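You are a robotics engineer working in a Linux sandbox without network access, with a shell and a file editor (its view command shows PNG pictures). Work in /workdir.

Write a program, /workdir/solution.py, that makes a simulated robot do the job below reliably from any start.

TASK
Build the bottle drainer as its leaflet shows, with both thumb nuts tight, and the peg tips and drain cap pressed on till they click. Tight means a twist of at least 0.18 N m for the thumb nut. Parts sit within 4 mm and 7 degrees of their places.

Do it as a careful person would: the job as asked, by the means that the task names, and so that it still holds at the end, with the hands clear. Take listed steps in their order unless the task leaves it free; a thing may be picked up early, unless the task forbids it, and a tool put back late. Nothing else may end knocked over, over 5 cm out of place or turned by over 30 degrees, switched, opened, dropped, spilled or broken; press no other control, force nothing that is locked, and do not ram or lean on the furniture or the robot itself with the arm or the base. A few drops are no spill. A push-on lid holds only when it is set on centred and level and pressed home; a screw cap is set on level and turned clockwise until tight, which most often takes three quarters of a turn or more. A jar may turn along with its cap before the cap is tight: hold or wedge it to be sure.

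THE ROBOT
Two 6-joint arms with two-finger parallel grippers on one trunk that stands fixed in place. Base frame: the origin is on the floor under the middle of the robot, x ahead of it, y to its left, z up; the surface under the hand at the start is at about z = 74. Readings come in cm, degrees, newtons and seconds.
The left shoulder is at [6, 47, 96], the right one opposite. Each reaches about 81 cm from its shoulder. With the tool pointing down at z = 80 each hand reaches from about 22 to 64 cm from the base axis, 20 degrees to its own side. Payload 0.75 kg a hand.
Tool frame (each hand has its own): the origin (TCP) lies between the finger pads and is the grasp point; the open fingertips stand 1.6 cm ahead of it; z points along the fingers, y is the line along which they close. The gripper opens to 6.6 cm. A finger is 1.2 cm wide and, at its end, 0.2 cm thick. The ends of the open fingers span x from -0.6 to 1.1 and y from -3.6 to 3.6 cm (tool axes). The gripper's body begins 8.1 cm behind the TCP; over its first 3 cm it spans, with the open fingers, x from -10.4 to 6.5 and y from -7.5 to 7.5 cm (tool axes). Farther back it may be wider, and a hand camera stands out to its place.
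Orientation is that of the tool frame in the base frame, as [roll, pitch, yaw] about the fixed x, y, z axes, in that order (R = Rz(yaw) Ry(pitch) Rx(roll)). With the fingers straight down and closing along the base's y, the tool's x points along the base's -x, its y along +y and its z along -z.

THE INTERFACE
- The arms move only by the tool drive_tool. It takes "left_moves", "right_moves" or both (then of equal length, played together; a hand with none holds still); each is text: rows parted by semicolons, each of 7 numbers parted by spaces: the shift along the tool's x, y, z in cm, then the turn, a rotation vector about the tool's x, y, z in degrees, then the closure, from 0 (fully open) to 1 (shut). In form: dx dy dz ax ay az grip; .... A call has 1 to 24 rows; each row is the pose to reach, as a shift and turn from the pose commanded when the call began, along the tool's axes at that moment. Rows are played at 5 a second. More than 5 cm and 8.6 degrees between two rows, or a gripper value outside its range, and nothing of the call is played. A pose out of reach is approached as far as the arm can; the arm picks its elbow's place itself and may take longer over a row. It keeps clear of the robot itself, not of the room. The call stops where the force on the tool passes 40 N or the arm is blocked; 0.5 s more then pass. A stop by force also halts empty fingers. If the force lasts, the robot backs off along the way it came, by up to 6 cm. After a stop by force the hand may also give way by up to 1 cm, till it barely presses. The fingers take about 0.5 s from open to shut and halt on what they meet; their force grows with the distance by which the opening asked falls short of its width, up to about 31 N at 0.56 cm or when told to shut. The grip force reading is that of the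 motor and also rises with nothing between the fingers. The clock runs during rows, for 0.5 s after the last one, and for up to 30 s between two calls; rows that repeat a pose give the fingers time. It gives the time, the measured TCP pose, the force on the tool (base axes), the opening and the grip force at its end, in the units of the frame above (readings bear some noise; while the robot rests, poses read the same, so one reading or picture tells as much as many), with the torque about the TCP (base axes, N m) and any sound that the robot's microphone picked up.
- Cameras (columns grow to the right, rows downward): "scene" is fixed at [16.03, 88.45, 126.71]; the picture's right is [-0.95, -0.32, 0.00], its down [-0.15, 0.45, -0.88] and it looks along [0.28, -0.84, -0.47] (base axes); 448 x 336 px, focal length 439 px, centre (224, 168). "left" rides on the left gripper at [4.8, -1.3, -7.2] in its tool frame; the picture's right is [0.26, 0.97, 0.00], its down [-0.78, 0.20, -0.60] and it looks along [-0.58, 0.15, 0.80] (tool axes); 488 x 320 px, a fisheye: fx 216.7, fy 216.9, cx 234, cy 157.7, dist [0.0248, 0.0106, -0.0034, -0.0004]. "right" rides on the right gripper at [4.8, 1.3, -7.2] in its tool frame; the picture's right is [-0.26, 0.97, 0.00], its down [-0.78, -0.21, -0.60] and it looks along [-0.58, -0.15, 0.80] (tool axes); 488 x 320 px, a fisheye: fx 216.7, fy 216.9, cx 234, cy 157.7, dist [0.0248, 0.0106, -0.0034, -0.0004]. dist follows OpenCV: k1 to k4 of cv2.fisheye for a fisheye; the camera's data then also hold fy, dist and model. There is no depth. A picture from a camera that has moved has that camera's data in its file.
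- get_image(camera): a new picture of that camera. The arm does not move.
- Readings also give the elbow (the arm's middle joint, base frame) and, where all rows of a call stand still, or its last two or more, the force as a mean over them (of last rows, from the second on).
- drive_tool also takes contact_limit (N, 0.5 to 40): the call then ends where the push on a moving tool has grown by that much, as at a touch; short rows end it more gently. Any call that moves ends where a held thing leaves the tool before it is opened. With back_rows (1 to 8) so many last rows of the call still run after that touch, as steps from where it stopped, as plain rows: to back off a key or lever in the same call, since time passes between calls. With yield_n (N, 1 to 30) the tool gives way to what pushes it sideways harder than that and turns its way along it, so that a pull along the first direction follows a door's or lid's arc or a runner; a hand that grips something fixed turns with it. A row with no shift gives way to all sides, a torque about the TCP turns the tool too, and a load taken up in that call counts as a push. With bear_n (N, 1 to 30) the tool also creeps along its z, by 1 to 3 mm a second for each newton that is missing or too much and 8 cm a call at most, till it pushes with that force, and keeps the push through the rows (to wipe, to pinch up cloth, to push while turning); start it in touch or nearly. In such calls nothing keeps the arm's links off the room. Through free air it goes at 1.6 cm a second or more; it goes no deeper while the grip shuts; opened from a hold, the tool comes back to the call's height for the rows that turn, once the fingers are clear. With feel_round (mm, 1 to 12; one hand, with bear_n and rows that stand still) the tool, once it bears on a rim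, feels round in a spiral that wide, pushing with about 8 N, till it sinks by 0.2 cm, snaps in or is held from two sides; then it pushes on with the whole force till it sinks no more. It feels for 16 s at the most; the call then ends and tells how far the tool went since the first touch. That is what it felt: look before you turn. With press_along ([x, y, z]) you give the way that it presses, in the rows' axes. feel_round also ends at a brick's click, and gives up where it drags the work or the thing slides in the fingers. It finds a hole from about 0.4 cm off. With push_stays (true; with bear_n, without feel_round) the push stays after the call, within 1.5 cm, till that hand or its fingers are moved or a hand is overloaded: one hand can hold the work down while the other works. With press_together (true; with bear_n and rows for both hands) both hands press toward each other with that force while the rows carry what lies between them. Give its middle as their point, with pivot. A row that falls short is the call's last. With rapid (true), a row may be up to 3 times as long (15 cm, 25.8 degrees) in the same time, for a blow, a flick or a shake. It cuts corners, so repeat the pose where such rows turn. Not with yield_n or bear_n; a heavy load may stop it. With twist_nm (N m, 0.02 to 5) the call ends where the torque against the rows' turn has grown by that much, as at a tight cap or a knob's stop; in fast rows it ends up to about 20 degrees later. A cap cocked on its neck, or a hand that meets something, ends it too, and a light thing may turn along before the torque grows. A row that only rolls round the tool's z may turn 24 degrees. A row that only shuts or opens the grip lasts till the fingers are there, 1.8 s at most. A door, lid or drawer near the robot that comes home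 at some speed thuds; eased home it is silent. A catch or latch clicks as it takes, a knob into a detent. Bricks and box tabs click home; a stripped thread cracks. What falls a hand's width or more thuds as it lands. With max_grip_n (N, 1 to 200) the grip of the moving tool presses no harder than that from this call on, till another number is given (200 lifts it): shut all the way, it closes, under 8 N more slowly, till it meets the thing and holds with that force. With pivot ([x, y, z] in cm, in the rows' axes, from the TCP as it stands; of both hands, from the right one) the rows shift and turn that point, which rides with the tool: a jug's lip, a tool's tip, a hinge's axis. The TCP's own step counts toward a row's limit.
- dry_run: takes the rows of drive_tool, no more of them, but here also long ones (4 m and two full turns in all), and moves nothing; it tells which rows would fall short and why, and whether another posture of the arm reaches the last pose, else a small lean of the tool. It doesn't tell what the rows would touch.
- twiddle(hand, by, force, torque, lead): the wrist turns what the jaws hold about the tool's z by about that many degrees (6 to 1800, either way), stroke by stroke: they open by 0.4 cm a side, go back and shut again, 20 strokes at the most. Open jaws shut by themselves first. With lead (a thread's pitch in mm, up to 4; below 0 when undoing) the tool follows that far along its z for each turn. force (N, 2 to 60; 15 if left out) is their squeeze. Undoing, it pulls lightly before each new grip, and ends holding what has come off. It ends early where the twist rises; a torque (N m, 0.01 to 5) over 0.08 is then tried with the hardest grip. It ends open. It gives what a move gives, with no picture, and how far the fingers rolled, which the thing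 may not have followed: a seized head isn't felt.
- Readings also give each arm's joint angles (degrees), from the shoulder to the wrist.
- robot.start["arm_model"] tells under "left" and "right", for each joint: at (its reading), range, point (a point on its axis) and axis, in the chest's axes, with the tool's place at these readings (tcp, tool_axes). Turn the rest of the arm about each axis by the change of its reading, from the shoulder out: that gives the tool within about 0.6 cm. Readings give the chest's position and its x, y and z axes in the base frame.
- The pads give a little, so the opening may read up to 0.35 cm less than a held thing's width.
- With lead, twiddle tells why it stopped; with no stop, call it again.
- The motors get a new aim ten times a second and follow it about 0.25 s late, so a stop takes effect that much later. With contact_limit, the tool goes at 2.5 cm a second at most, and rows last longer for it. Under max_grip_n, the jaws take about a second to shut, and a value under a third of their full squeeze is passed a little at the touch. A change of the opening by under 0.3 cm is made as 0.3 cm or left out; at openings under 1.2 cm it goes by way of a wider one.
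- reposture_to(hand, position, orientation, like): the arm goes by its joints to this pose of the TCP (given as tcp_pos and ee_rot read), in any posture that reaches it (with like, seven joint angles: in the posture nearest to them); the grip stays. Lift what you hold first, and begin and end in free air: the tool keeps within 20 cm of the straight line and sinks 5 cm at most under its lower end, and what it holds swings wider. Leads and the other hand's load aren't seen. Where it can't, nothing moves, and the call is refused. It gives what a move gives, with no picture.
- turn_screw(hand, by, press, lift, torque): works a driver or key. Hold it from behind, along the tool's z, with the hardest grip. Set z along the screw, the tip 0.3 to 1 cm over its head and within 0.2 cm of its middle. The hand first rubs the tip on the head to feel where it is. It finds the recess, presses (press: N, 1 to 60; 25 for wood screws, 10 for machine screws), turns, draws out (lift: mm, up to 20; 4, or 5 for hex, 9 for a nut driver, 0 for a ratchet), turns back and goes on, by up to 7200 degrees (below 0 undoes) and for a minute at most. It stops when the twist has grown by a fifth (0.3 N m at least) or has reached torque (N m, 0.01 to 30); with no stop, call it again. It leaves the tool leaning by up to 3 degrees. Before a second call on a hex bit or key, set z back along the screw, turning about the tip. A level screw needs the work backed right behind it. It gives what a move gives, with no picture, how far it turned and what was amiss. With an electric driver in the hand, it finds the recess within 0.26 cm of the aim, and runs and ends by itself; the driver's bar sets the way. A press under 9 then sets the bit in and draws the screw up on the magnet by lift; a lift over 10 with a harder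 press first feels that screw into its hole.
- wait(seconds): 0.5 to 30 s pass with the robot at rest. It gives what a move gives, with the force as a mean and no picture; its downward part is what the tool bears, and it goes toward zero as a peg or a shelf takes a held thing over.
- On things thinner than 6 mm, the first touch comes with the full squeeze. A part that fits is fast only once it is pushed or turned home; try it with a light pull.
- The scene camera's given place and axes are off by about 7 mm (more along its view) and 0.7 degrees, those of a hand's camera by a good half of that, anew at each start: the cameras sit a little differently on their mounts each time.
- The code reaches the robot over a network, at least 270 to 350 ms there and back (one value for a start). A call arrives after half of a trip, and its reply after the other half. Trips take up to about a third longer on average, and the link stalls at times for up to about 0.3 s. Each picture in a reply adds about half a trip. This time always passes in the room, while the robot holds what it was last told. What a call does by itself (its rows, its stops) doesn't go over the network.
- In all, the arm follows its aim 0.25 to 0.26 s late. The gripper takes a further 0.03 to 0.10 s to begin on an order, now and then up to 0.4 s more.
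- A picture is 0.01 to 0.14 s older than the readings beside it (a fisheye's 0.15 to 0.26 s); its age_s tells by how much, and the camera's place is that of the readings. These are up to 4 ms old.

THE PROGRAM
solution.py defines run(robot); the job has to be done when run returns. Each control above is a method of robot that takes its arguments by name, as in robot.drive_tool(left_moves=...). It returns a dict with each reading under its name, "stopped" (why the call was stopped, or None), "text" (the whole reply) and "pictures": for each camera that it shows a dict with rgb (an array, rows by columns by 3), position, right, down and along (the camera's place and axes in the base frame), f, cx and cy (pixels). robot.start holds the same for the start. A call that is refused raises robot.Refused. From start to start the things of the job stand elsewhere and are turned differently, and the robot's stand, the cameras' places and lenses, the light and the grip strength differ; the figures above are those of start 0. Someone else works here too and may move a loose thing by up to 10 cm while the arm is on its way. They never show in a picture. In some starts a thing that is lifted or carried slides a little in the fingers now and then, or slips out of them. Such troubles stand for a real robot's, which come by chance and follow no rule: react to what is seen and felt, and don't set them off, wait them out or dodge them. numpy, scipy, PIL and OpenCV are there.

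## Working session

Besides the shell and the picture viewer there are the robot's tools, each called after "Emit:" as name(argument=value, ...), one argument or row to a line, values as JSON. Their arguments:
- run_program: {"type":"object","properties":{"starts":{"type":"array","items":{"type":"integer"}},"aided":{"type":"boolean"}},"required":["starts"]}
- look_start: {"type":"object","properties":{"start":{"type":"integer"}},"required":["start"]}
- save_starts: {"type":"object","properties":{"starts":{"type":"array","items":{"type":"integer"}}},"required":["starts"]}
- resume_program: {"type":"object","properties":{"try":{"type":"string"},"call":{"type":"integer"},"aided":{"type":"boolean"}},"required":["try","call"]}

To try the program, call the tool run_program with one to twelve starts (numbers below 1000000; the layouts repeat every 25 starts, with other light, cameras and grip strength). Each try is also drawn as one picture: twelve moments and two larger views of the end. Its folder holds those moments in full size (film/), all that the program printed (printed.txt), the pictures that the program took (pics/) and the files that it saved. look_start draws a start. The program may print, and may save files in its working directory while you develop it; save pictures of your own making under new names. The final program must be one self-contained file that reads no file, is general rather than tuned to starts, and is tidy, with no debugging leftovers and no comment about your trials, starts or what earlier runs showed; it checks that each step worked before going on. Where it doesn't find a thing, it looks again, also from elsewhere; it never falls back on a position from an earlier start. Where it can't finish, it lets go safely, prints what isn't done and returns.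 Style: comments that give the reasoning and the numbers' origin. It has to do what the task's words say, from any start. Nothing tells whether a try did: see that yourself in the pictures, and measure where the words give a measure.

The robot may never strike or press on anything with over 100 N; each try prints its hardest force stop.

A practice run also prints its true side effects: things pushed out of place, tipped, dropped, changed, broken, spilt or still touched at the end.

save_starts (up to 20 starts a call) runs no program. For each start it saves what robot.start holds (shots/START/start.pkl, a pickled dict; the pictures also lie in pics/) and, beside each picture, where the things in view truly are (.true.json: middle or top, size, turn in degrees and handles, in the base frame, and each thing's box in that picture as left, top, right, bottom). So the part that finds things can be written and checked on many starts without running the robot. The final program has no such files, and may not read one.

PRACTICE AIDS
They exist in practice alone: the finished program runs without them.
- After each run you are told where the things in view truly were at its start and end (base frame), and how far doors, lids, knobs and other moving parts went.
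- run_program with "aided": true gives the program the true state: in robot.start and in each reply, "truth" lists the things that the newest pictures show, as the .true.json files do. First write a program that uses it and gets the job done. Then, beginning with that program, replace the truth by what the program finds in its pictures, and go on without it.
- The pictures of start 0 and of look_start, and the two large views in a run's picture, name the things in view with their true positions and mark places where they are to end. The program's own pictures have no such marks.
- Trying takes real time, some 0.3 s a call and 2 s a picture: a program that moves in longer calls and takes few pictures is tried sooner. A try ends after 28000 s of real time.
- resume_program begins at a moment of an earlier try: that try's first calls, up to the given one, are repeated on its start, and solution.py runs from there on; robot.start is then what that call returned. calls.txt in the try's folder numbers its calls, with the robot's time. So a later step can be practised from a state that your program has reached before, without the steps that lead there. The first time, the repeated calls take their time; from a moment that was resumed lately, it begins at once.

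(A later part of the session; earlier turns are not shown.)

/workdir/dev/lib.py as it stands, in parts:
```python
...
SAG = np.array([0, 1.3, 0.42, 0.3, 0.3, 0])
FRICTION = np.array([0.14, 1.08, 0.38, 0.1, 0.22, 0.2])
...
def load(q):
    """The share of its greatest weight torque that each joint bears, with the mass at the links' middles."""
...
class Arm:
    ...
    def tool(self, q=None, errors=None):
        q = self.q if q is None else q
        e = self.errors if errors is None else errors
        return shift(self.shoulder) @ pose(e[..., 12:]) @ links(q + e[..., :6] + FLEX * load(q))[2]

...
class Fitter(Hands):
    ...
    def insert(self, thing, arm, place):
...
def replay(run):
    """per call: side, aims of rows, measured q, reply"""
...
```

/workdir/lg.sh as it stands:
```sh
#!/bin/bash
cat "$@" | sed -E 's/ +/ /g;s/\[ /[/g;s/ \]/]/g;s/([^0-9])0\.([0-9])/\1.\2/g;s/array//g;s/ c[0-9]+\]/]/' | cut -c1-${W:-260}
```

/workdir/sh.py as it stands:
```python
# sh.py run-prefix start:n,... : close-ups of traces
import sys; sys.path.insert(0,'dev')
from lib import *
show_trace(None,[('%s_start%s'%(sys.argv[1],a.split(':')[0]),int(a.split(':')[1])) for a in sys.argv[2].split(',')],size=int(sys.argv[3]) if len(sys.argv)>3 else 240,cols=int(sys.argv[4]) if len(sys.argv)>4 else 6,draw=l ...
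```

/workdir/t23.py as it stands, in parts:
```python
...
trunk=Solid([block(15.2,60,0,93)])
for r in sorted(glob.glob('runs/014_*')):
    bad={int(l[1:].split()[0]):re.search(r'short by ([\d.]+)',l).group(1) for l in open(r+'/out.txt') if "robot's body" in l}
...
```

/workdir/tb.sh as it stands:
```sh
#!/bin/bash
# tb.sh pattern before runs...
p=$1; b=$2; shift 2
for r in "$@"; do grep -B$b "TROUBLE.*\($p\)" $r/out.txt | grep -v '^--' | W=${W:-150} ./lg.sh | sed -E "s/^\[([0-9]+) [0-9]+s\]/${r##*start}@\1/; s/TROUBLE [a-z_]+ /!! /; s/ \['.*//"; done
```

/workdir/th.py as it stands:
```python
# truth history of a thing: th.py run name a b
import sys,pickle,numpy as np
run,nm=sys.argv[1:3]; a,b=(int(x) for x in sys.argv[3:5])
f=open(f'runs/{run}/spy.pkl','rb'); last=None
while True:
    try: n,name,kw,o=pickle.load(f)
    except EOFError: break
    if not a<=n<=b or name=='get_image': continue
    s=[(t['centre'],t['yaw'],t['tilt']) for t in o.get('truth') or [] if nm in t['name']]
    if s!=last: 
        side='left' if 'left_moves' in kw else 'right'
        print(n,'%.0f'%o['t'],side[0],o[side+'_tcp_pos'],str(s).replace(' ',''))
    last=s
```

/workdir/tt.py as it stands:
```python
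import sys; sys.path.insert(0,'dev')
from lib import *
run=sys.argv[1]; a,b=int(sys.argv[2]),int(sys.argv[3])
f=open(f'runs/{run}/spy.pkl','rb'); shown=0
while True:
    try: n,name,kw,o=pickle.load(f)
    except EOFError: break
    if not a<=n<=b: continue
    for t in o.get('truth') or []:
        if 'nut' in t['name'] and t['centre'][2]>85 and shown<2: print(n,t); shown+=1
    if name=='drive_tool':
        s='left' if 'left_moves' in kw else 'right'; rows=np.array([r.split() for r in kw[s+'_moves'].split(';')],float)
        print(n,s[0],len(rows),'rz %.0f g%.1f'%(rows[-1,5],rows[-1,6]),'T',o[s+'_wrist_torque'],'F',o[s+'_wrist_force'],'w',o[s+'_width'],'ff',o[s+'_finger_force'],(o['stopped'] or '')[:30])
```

View /workdir/v/a.png

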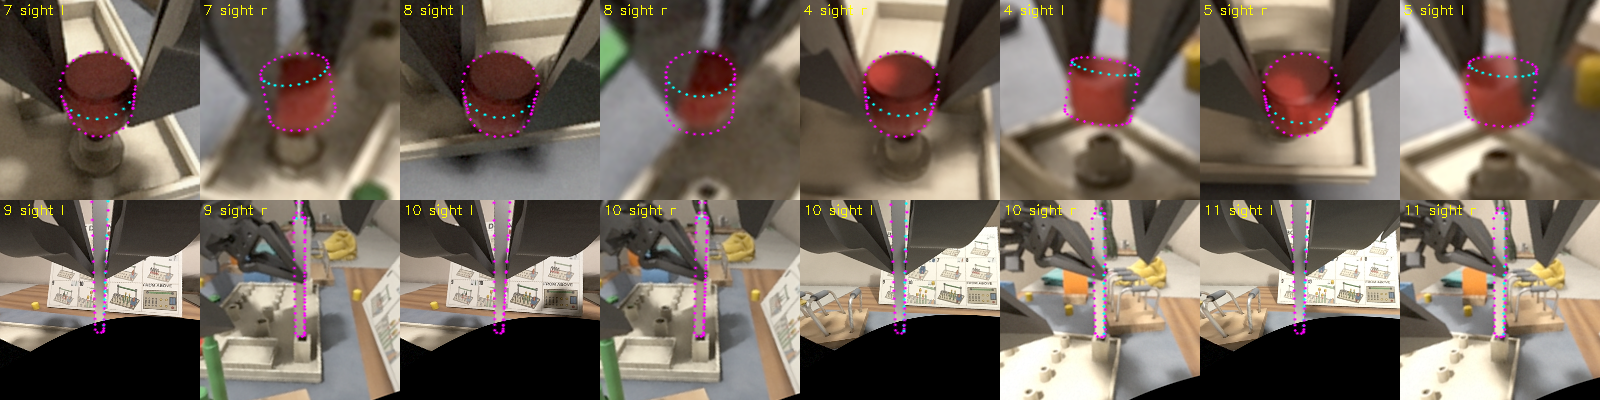

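```bash
cd /workdir; grep -B12 "566 .*TIGHT" runs/014_start44/out.txt | W=170 ./lg.sh; echo; grep -B5 "755 .*TIGHT" runs/014_start38/out.txt | W=170 ./lg.sh; echo; W=150 ./tb.sh "nut does not sit" 9 runs/014_start41; echo; W=150 ./tb.sh "on its stud\|nut was not gripped" 9 runs/014_start46
```

```text
[461 991s] range left 84 50.00
[462 991s] #33 nut thumb nut base [-100] .70 [-.07 -.04 .48] [0] 4.62
[471 1009s] #34 nut thumb nut base [-100] .61 [.09 -.08 .56] [0 0 0 0 0] 3.71
[481 1026s] #35 nut thumb nut base [-100] .54 [.21 -.14 .53] [0. .19 .04 -.07 -.03 .03] 3.68
[490 1042s] #36 nut thumb nut base [-100] .70 [.28 .03 .49] [-.03 .03 .07 -.29 .12 -.03] 3.71
[501 1061s] #37 nut thumb nut base [-100] .58 [.18 -.02 .5] [-.01 .21 .17 .13 .14 .02] 3.66
[511 1078s] #38 nut thumb nut base [-100] .60 [.24 -.08 .44] [.02 .02 .16 .12 .07 .02] 3.68
[521 1095s] #39 nut thumb nut base [-100] .69 [.28 .12 .43] [.02 .1 -.12 .16 .01 .04] 3.71
[532 1113s] #40 nut thumb nut base [-100] .58 [.34 0. .37] [.04 .31 .21 .16 .13 -.02] 3.66
[542 1131s] #41 nut thumb nut base [-100] .67 [.53 .13 .34] [-.02 .03 .2 .13 .08 .09] 3.71
[552 1148s] #42 nut thumb nut base [-100] .61 [.44 .03 .35] [.09 .07 -.17 .15 .06 -0.] 3.74
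[561 1165s] #43 nut thumb nut base [-100] .61 [.11 -.02 .36] [.06 -0. .11 -.19 .12 .01] 3.66
[566 1173s] TIGHT 800 [.06 -0. .11 -.19 .12 .01 .04 .32 .38] .38

[687 1603s] #49 nut thumb nut base [55] .67 [-.02 .05 .34] [.12 .08 -.04 .08 .15 .22] 3.69
[701 1628s] #50 nut thumb nut base [53] .67 [-0. -.01 .33] [-.01 .12 0. .02 -.05 .24] 3.69
[716 1653s] #51 nut thumb nut base [56] .67 [-.02 -.02 .28] [.15 .04 -.01 .09 .07 .13] 3.74
[729 1677s] #52 nut thumb nut base [57] .66 [-.05 -.05 .24] [.04 .03 -.07 .09 .11 .25] 3.70
[744 1703s] #53 nut thumb nut base [53] .68 [-.02 0. .24] [.1 -0. -.01 .06 .24 .28] 3.69
[755 1720s] TIGHT 1680 [-.08 .02 .03 .09 -.06 .04 .12 .36 .31] .64

41@545 #37 sight thumb nut base [70, -100] share .50 unsure .111 off [.15 .01 .03 -.22 -2.43 .02]
41@547 #38 sight thumb nut base [70, -100, -100] share .41 unsure .077 off [.27 0. -.05 -.2 -3.53 -.01]
41@547 under .79 [.09 .3]
41@550 in [.37 .18 .84] entry 1.25
41@551 !
41@554 range left 108 45.00
41@555 #39 nut thumb nut base [74] .18 [.21 -.09 .36] [0] 4.56
41@557 #40 done thumb nut base [74, 64] share .22 [.02 .07 -.1] true None
41@563 #41 done thumb nut base [69, 57] share .13 [-.03 .08 .37] true None
41@563 !! the thumb nut does not sit in its place

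46@620 #58 nut thumb nut base [46] .52 [-.02 .25 .56] [0 0 0 0 0 0] 3.68
46@634 #59 nut thumb nut base [42] .60 [.09 .33 .42] [.11 .1 .05 .07 .07 .08] 3.68
46@646 #60 nut thumb nut base [45] .57 [.01 .34 .43] [.03 -.08 .01 0. .09 .02] 3.68
46@658 #61 nut thumb nut base [40] .70 [.05 .3 .34] [.08 -.04 -0. .05 .02 -.05] 3.68
46@670 #62 nut thumb nut base [43] .67 [.01 .24 .41] [.03 0. .02 .03 .03 -.04] 3.68
46@682 #63 nut thumb nut base [42] .69 [.03 .22 .3] [.03 -0. -.01 -.01 -.02 -.01] 3.68
46@694 #64 nut thumb nut base [48] .65 [.11 .1 .26] [.01 -.01 .03 .02 -.02 0.] 3.68
46@706 #65 nut thumb nut base [17] .13 [.09 .14 .28] [-.02 -.04 -.08 -.02 .03 .06] 3.74
46@708 #66 done thumb nut base [59, 49] share .37 [-.15 .2 .56] true None
46@708 !! the thumb nut was not seen on its stud
46@726 looked again [57.86 -20.29 91.] []
46@728 range right 144 30.00
46@729 #67 nut thumb nut base [49] .76 [.02 -.08 .4] [0] 4.58
46@740 #68 nut thumb nut base [52] .58 [.09 -.07 .35] [0 0 0 0 0 0] 3.68
46@753 #69 nut thumb nut base [50] .60 [.09 -.01 .19] [.04 .07 .11 .04 .1 .08] 3.68
46@765 #70 nut thumb nut base [51] .57 [.13 .03 .18] [.01 -.14 .05 .08 .07 .12] 3.68
46@767 !! the thumb nut was not gripped
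```

```bash
cd /workdir; cat > tn.py <<'E'
# summary of all nut tightenings
import sys,glob,re
for r in sorted(glob.glob('runs/%s_*'%sys.argv[1])):
    H=None
    for l in open(r+'/out.txt'):
        if '] range' in l: H=[]; rng=l.split('range')[1].split(); t0=int(l.split()[1][:-1])
        m=re.search(r'nut thumb nut base \[.*?\] ([\d.]+) \[(.*?)\]',l)
        if m: H.append(float(m.group(2).split()[2]))
        if H is not None and ('TIGHT' in l or 'TROUBLE' in l): print(r[-2:],rng[0][0],rng[1],rng[2][:-3],'n',len(H),'%ds'%(int(l.split()[1][:-1])-t0),H[1:2],H[-3:],l.split('] ',1)[1].strip()[:100]); H=None
E
python tn.py 014 | ./lg.sh; ls runs/014_start44
```

```text
35 l 148 25 n 17 317s [.41] [.1, .07, .04] TIGHT 2304 [.05 .03 .02 .02 .05 .14 .13 .26 .34] .56
35 r 124 40 n 20 430s [.7] [.15, .16, .11] TIGHT 2280 [.03 0. -.02 -.03 .02 -.01 .12 .26 .28] .39
36 r 132 35 n 19 343s [.58] [.12, .07, .01] TIGHT 2304 [.02 -.03 .01 .05 .09 .11 .25 .4 .41] .59
36 l 300 0 n 9 284s [.43] [.09, .12, .04] TIGHT 2368 [.03 0. -.03 -.07 .06 .25 .24 .26 .39] .42
37 l 72 55 n 34 565s [.37] [.0, -.02, -.05] TIGHT 2244 [.05 -.02 .11 .19 .07 .16 .08 .56 .6] .75
37 l 160 15 n 16 328s [.51] [.07, .08, .02] TIGHT 2340 [.01 0. -.02 .02 .17 .25 .23 .35 .35] .54
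38 l 300 0 n 9 288s [.51] [.17, .2, .1] TIGHT 2368 [-.03 .03 -.03 .03 .13 .18 .2 .32 .33] .37
38 r 144 40 n 13 315s [.6] [.28, .24, .24] TIGHT 1680 [-.08 .02 .03 .09 -.06 .04 .12 .36 .31] .64
40 l 300 0 n 9 283s [.39] [.08, .01, -.05] TIGHT 2368 [.03 .02 .02 -0. .04 .16 .25 .31 .27] .31
40 r 152 20 n 16 321s [.56] [.09, .05, .0] TIGHT 2220 [-0. -.01 .03 .02 .05 .03 .11 .28 .26] .40
41 l 300 0 n 9 294s [.43] [.17, .2, .13] TIGHT 2368 [-.03 -.01 .01 -.03 -.01 .04 .15 .32 .34] .37
41 l 108 45 n 1 18s [] [.36] TROUBLE fit the thumb nut does not sit in its place ['fit', 'tighten', 'confirm']
42 l 300 0 n 9 286s [.25] [.27, .16, .07] TIGHT 2368 [-.03 -.01 -.01 .04 .01 .07 .17 .29 .32] .38
42 l 108 50 n 22 388s [.55] [.08, .04, .05] TIGHT 2184 [-.16 -.03 .1 .1 .07 -.06 .03 .26 .31] .61
44 l 300 0 n 9 281s [.49] [.2, .18, .12] TIGHT 2368 [-.02 .04 -0. -.02 -.01 .07 .17 .27 .31] .36
44 l 84 50 n 11 182s [.56] [.34, .35, .36] TIGHT 800 [.06 -0. .11 -.19 .12 .01 .04 .32 .38] .38
45 l 148 35 n 17 339s [.5] [.13, .09, .05] TIGHT 2304 [-.06 -.04 .02 .11 .03 .02 .23 .29 .33] .52
45 r 72 55 n 34 514s [.62] [.13, .1, .09] TIGHT 2244 [-.08 0. -.01 .01 .02 .15 -.13 .38 .37] .54
46 l 84 50 n 29 476s [.59] [.14, .05, .09] TIGHT 2240 [.06 .05 -.07 .03 -0. .05 -.04 .3 .4] .69
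46 r 156 25 n 9 159s [.56] [.3, .26, .28] TROUBLE fit the thumb nut was not seen on its stud ['fit', 'tighten']
46 r 144 30 n 4 61s [.35] [.35, .19, .18] TROUBLE fit the thumb nut was not gripped ['fit', 'tighten', 'grip']
46 r 144 30 n 8 139s [.27] [.1, .11, .51] TIGHT 980 [-.01 .02 .03 .12 .2 .12 .22 .29 .36] .52
calls.txt
fail190.pkl
fail594.pkl
fail613.pkl
fail813.pkl
fail84.pkl
fail841.pkl
fail862.pkl
film
film.png
look101.pkl
look202.pkl
look611.pkl
look629.pkl
look825.pkl
look853.pkl
out.txt
pics
printed.txt
solution.py
spy.pkl
survey.pkl
tr
```

```bash
cd /workdir; cat > ti.py <<'E'
# 'in' heights and presses per kind
import sys,glob,re,numpy as np
np.set_printoptions(precision=2,suppress=True,linewidth=250)
D={};P={}
for r in sorted(sum([glob.glob('runs/%s_*'%a) for a in sys.argv[1:]],[])):
    try: L=open(r+'/out.txt').readlines()
    except OSError: continue
    for i,l in enumerate(L):
        if m:=re.search(r'sight ([a-z ]+?) (base|share)',l): k=m.group(1)
        if m:=re.search(r'\] in \[(.*?)\]',l): v=np.array(m.group(1).split(),float); D.setdefault(k,[]).append((v[2],np.hypot(*v[:2])))
        if (m:=re.search(r'\] press ([\d.]+) \[(.*?)\]',l)) and not any('] press' in x for x in L[i+1:i+3]): P.setdefault(k,[]).append((float(m.group(1)),float(m.group(2).split()[2])))
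for k,v in D.items():
    v=np.array(v); print(k,len(v),'z',np.percentile(v[:,0],[0,50]),np.sort(v[:,0])[-9:],'xy',np.median(v[:,1]).round(2),np.sort(v[:,1])[-3:],'| press',*([np.sort(np.array(P[k])[:,0])[-5:],np.percentile(np.array(P[k])[:,1],[0,50,100])] if k in P else []))
E
python ti.py 014 | ./lg.sh; python ti.py 011 012 013 | grep tip | ./lg.sh; grep "^\[55[01] " runs/014_start41/out.txt | cut -c1-200; python sh.py 014 41:38,41:39,46:65,46:70,35:70 200 8
```

```text
drain cap 21 z [-.06 .47] [.53 .58 .67 .73 .76 .89 .89 .97 1.1] xy .16 [3.25 3.31 3.39] | press [11.2 11.2 11.2 11.2 24.] [-.2 .02 .18]
square post 37 z [1.63 2.37] [3.01 3.03 3.11 3.12 3.13 3.17 3.21 3.25 3.27] xy .12 [.38 .4 .41] | press [8. 8. 24. 24. 24.] [-.61 -.08 .54]
cross bar 13 z [.76 1.05] [.9 1. 1.05 1.14 1.19 1.96 1.98 2.03 2.26] xy .11 [.35 .49 .62] | press [4. 4. 4. 4. 5.6] [-.16 .05 .15]
thumb nut 20 z [.51 .56] [.58 .59 .59 .59 .6 .6 .61 .64 .84] xy .23 [.38 .38 .41] | press
cutlery box 7 z [.04 .41] [.04 .06 .08 .41 .43 .87 .97] xy .09 [.1 .11 .16] | press [8. 8. 8. 8. 8.] [-.43 -.19 0.]
divider 6 z [5.54 5.9] [5.54 5.62 5.89 5.92 6.13 6.16] xy .1 [.11 .16 .17] | press [6. 6. 6. 6. 6.] [-.63 -.14 -.06]
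saucer hoop 32 z [.08 .42] [.52 .54 .6 .6 .63 .65 .66 .71 .77] xy .06 [.13 .14 .2] | press [6. 6. 6. 6. 6.] [-.44 -.24 -.02]
bottle peg 12 z [.99 1.35] [1.19 1.2 1.31 1.39 1.41 1.51 1.79 1.97 2.17] xy .13 [.23 .3 .39] | press [8. 11.2 11.2 17.6 17.6] [-.28 -.06 .15]
[550 1277s c61] in [0.37 0.18 0.84] entry 1.25
[551 1278s c61]   ! ['heard: thud']
```

View /workdir/v/a.png

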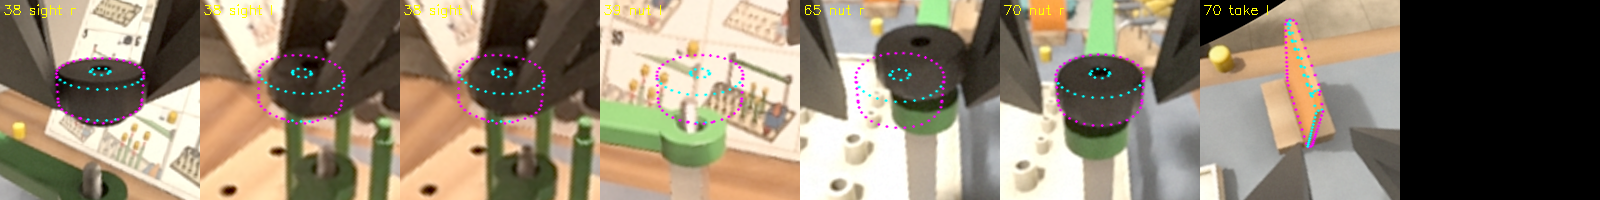

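```bash
cd /workdir; python th.py 014_start46 'drainer base' 600 900 | ./lg.sh | head -20; python tt.py 014_start46 693 706 | cut -c1-120; python tt.py 014_start46 764 768 | cut -c1-120;  python tt.py 014_start46 880 894 | cut -c1-120
```

```text
600 1281 r [58.71, -18.98, 95.44] [([52.5,-7.1,76.2],-94.0,0)]
673 1404 r [59.24, -19.38, 93.63] [([52.6,-7.1,76.2],-94.0,0)]
685 1424 r [59.39, -19.48, 93.51] [([52.8,-7.2,76.2],-93.0,0)]
697 1443 r [59.38, -19.28, 92.38] [([53.3,-7.1,76.2],-91.0,0)]
700 1448 r [58.96, -18.52, 94.23] [([53.2,-7.1,76.2],-92.0,0)]
849 1730 r [60.42, -19.66, 94.04] [([53.3,-7.1,76.2],-91.0,0)]
860 1747 r [60.62, -19.55, 93.15] [([53.6,-7.2,76.2],-90.0,0)]
871 1765 r [61.02, -19.38, 92.79] [([54.1,-7.2,76.2],-88.0,0)]
693 r 21 rz -136 g0.4 T [0.03, -0.34, -0.18] F [-25.3, -8.0, -4.4] w 3.68 ff 0.1 
695 r 3 rz 0 g0.4 T [0.11, -0.3, -0.11] F [-25.2, -8.3, -5.0] w 3.68 ff 0.1 
696 r 2 rz 0 g1.0 T [0.14, -0.3, -0.14] F [-27.2, -8.8, 0.2] w 2.64 ff 26.1 
697 r 3 rz 21 g1.0 T [-0.08, 0.43, 0.07] F [24.7, 9.3, -3.9] w 2.64 ff 26.4 
698 r 3 rz 21 g1.0 T [-0.04, 0.01, 0.06] F [20.9, 8.3, 1.0] w 2.58 ff 25.9 
699 r 3 rz 21 g1.0 T [-0.1, 0.25, 0.03] F [18.6, 10.4, 0.9] w 2.58 ff 26.0 
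700 r 3 rz 21 g1.0 T [0.29, -0.22, 0.07] F [-13.3, -9.2, -2.7] w 2.58 ff 25.9 
701 r 3 rz 21 g1.0 T [0.43, -0.3, 0.13] F [-14.1, -10.3, -2.5] w 2.58 ff 25.9 
702 r 3 rz 22 g1.0 T [0.59, -0.29, 0.2] F [-16.9, -13.3, -4.2] w 2.58 ff 25.5 
703 r 1 rz 7 g1.0 T [0.63, -0.32, 0.25] F [-15.3, -12.2, -2.9] w 2.58 ff 25.9 
704 r 2 rz 0 g0.4 T [0.11, -0.3, 0.07] F [-2.2, -0.8, 2.2] w 3.68 ff 0.0 
705 r 21 rz -136 g0.4 T [0.08, -0.31, -0.21] F [-23.5, -8.6, -4.6] w 3.74 ff 1.7 
764 r 19 rz -119 g0.4 T [-0.02, -0.29, -0.19] F [-24.7, -7.7, -3.9] w 3.68 ff 0.0 
766 r 2 rz -1 g0.4 T [-0.17, 0.02, 0.05] F [6.5, 2.2, 0.2] w 3.68 ff 0.1 
767 r 2 rz 0 g1.0 T [-0.1, 0.12, 0.09] F [14.8, 4.5, 2.9] w 0.0 ff 20.2 
768 l 2 rz 0 g0.0 T [-0.02, -0.01, 0.06] F [1.1, 0.8, -0.1] w 6.58 ff 0.0 
880 r 4 rz -1 g0.0 T [0.29, -0.09, -0.12] F [-12.0, -20.0, 2.5] w 6.58 ff 0.1 
881 r 7 rz 0 g0.0 T [0.24, -0.07, -0.13] F [-12.9, -21.8, 2.9] w 6.58 ff 0.0 
882 r 2 rz 0 g1.0 T [-0.31, 0.09, 0.21] F [1.3, 1.7, 3.1] w 5.1 ff 25.5 
883 r 13 rz -1 g1.0 T [0.29, -0.11, -0.16] F [-0.7, -0.8, -8.8] w 5.1 ff 25.4 
884 r 18 rz 67 g1.0 T [-0.2, 0.13, -0.26] F [-9.6, -7.4, 3.4] w 5.1 ff 26.1 
885 r 11 rz -0 g1.0 T [-0.22, 0.06, -0.25] F [1.8, 1.8, 3.1] w 5.1 ff 26.3 
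887 l 17 rz -68 g0.0 T [-0.08, 0.03, -0.37] F [-10.1, 5.6, 1.6] w 6.58 ff 0.1 
888 l 16 rz -62 g0.0 T [-0.21, 0.0, -0.3] F [-4.7, 5.9, 4.8] w 6.58 ff 0.0 
890 l 3 rz 0 g0.0 T [-0.35, -0.02, -0.15] F [0.5, 0.3, -0.4] w 6.58 ff 0.0 
892 r 6 rz -1 g1.0 T [-0.19, 0.01, -0.09] F [-1.2, 0.0, -7.3] w 5.1 ff 25.7 
893 r 3 rz -1 g1.0 T [-0.15, -0.04, -0.04] F [-0.6, 1.1, 1.9] w 5.1 ff 25.7 
894 r 10 rz -0 g1.0 T [-0.09, -0.17, -0.14] F [-1.8, -2.2, 5.1] w 5.1 ff 26.0 
```

```bash
cd /workdir; cat > t24.py <<'E'
# sag and friction per start and arm
import sys,glob,re; sys.path.insert(0,'dev')
from lib import *
for r in sorted(glob.glob('runs/014_*')):
    try: R=replay(r[5:])
    except Exception: continue
    for sd in ('left','right'):
        out=[]
        for j in range(6):
            X=[];Y=[]
            for n,side,aims,q,o in R:
                if side!=sd or o[sd+'_width']<6.4 or len(aims)<6 or abs(aims[-1]-aims[-3]).max()>.01: continue
                d=np.diff(aims[:-2,j]); s=np.sign(d[-1]); k=np.flatnonzero(np.sign(d)!=s); run=abs(d[(k[-1]+1 if len(k) else 0):].sum())
                if run>4 and abs(q-aims[-1]).max()<4: X.append((load(q)[j],-s)); Y.append(q[j]-aims[-1,j])
            X=np.array(X);Y=np.array(Y); c=np.linalg.lstsq(X,Y,rcond=None)[0]; out.append((*c,np.std(Y-X@c)))
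        out=np.array(out); print(r[-2:],sd[0],'sag',out[1:5,0],'fr',out[:,1],'res',out[:3,2])
R=replay('014_start46'); a=pickle.load(open('runs/014_start46/fail767.pkl','rb'))[0][1]
for n,side,aims,q,o in R:
    if 693<=n<=699 or 764<=n<=767: print(n,(q-aims[-1]-SAG*load(q))/FRICTION,a.tool(q)[:3,3],q.round(1))
E
python t24.py | ./lg.sh
```

```text
35 l sag [1.29 .49 .2 .2] fr [.14 1.06 .37 .18 .19 .23] res [.08 .23 .31]
35 r sag [1.29 .35 1.02 .58] fr [.15 1.21 .34 -.1 .15 .09] res [.08 .22 .28]
36 l sag [1.42 .24 .57 .17] fr [.27 .99 .26 -.01 .16 .16] res [.17 .28 .39]
36 r sag [1.24 .38 .72 .45] fr [.13 1.13 .32 .03 .21 .17] res [.13 .29 .57]
37 l sag [.97 .78 .52 .37] fr [.14 .97 .5 .05 .27 .16] res [.16 .34 .48]
37 r sag [1.26 .45 .32 .35] fr [.16 1.26 .3 .13 .21 .14] res [.11 .33 .62]
38 l sag [1.44 .18 1.05 .48] fr [.18 1.02 .36 .07 .11 .17] res [.09 .25 .42]
38 r sag [1.37 .35 .11 .34] fr [.11 1.19 .32 .23 .22 .25] res [.11 .27 .47]
39 l sag [1.27 .36 .45 .57] fr [.08 1.05 .52 .17 .3 .21] res [.12 .3 .34]
39 r sag [1.27 .42 .22 -.36] fr [.09 1.09 .39 .09 .13 .18] res [.11 .24 .24]
40 l sag [1.24 .39 .2 .2] fr [.13 1.06 .43 .23 .1 .27] res [.2 .25 .42]
40 r sag [1.52 .64 1.65 .58] fr [.18 1.05 .75 -.08 .26 .18] res [.19 .55 .66]
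41 l sag [1.41 .26 .64 .37] fr [.16 .98 .3 .09 .17 .18] res [.12 .26 .28]
41 r sag [1.29 .42 .7 .09] fr [.13 1.28 .46 .05 .15 .22] res [.11 .24 .44]
42 l sag [1.32 .3 .33 .26] fr [.12 1.02 .44 .31 .09 .24] res [.2 .24 .46]
42 r sag [1.28 .39 .24 .21] fr [.15 1.21 .46 .14 .07 .19] res [.12 .37 .55]
43 l sag [1.25 .46 .6 -.1] fr [.15 1.21 .55 .05 .19 .24] res [.25 .28 .47]
43 r sag [1.31 .29 .32 .43] fr [.16 1.01 .34 .18 .24 .23] res [.12 .22 .33]
44 l sag [1.27 .28 1.01 .44] fr [.13 .94 .28 -.04 .2 .17] res [.2 .3 .48]
44 r sag [1.26 .31 .57 .52] fr [.09 1.09 .34 .16 .08 .21] res [.15 .34 .68]
45 l sag [1.27 .34 .92 -.09] fr [.16 .99 .46 -.04 .12 .16] res [.12 .28 .38]
45 r sag [1.41 .12 .78 .84] fr [.12 1.24 .42 .19 .12 .21] res [.1 .3 .51]
46 l sag [1.15 .88 .4 -.59] fr [.11 1.09 .43 -.03 .23 .1] res [.14 .34 .55]
46 r sag [1.46 .21 .32 .3] fr [.12 1.09 .27 .33 .14 .23] res [.13 .34 .73]
693 [.76 -1.24 3.07 -.93 -2.93 .83] [58.32 -20.51 93.42] [19.4 51.8 34.4 24.8 86.9 -83.2]
695 [1.74 -.83 -.43 -2.6 -.34 -1.02] [58.8 -20.4 93.62] [19.5 54.1 29.6 24.7 89. -82.6]
696 [1.3 -.9 .61 -.49 -1.16 -1.02] [58.76 -20.4 93.51] [19.4 54.1 30. 24.9 88.8 -82.6]
697 [.53 2.53 -2.27 -.13 3.12 .14] [58.37 -20.35 91.81] [20.7 42.8 54.2 22.3 68.4 -63.8]
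698 [-1.7 1.05 -1.33 2.17 -1.68 -5.84] [58.63 -20.42 93.36] [23.2 34.7 66.1 15.5 53.8 -39.2]
699 [-1.83 1.01 -1.18 2.4 -1.46 -4.45] [58.46 -20.28 93.37] [27.1 32.1 70.6 2.4 47.6 -6.3]
764 [.5 -1.23 3.78 -2.44 -3.86 -.34] [59.39 -20.64 93.25] [17.6 51.3 37.2 29.4 82.6 -81.2]
766 [-.94 .79 -3.2 -2.52 2.38 1.37] [59.57 -20.57 94.66] [17.6 51.2 34.7 29.4 84. -80.4]
767 [-.86 .36 -.14 .65 -.81 .12] [59.47 -20.49 94.58] [17.6 50.8 35.9 29.7 83.3 -80.6]
```

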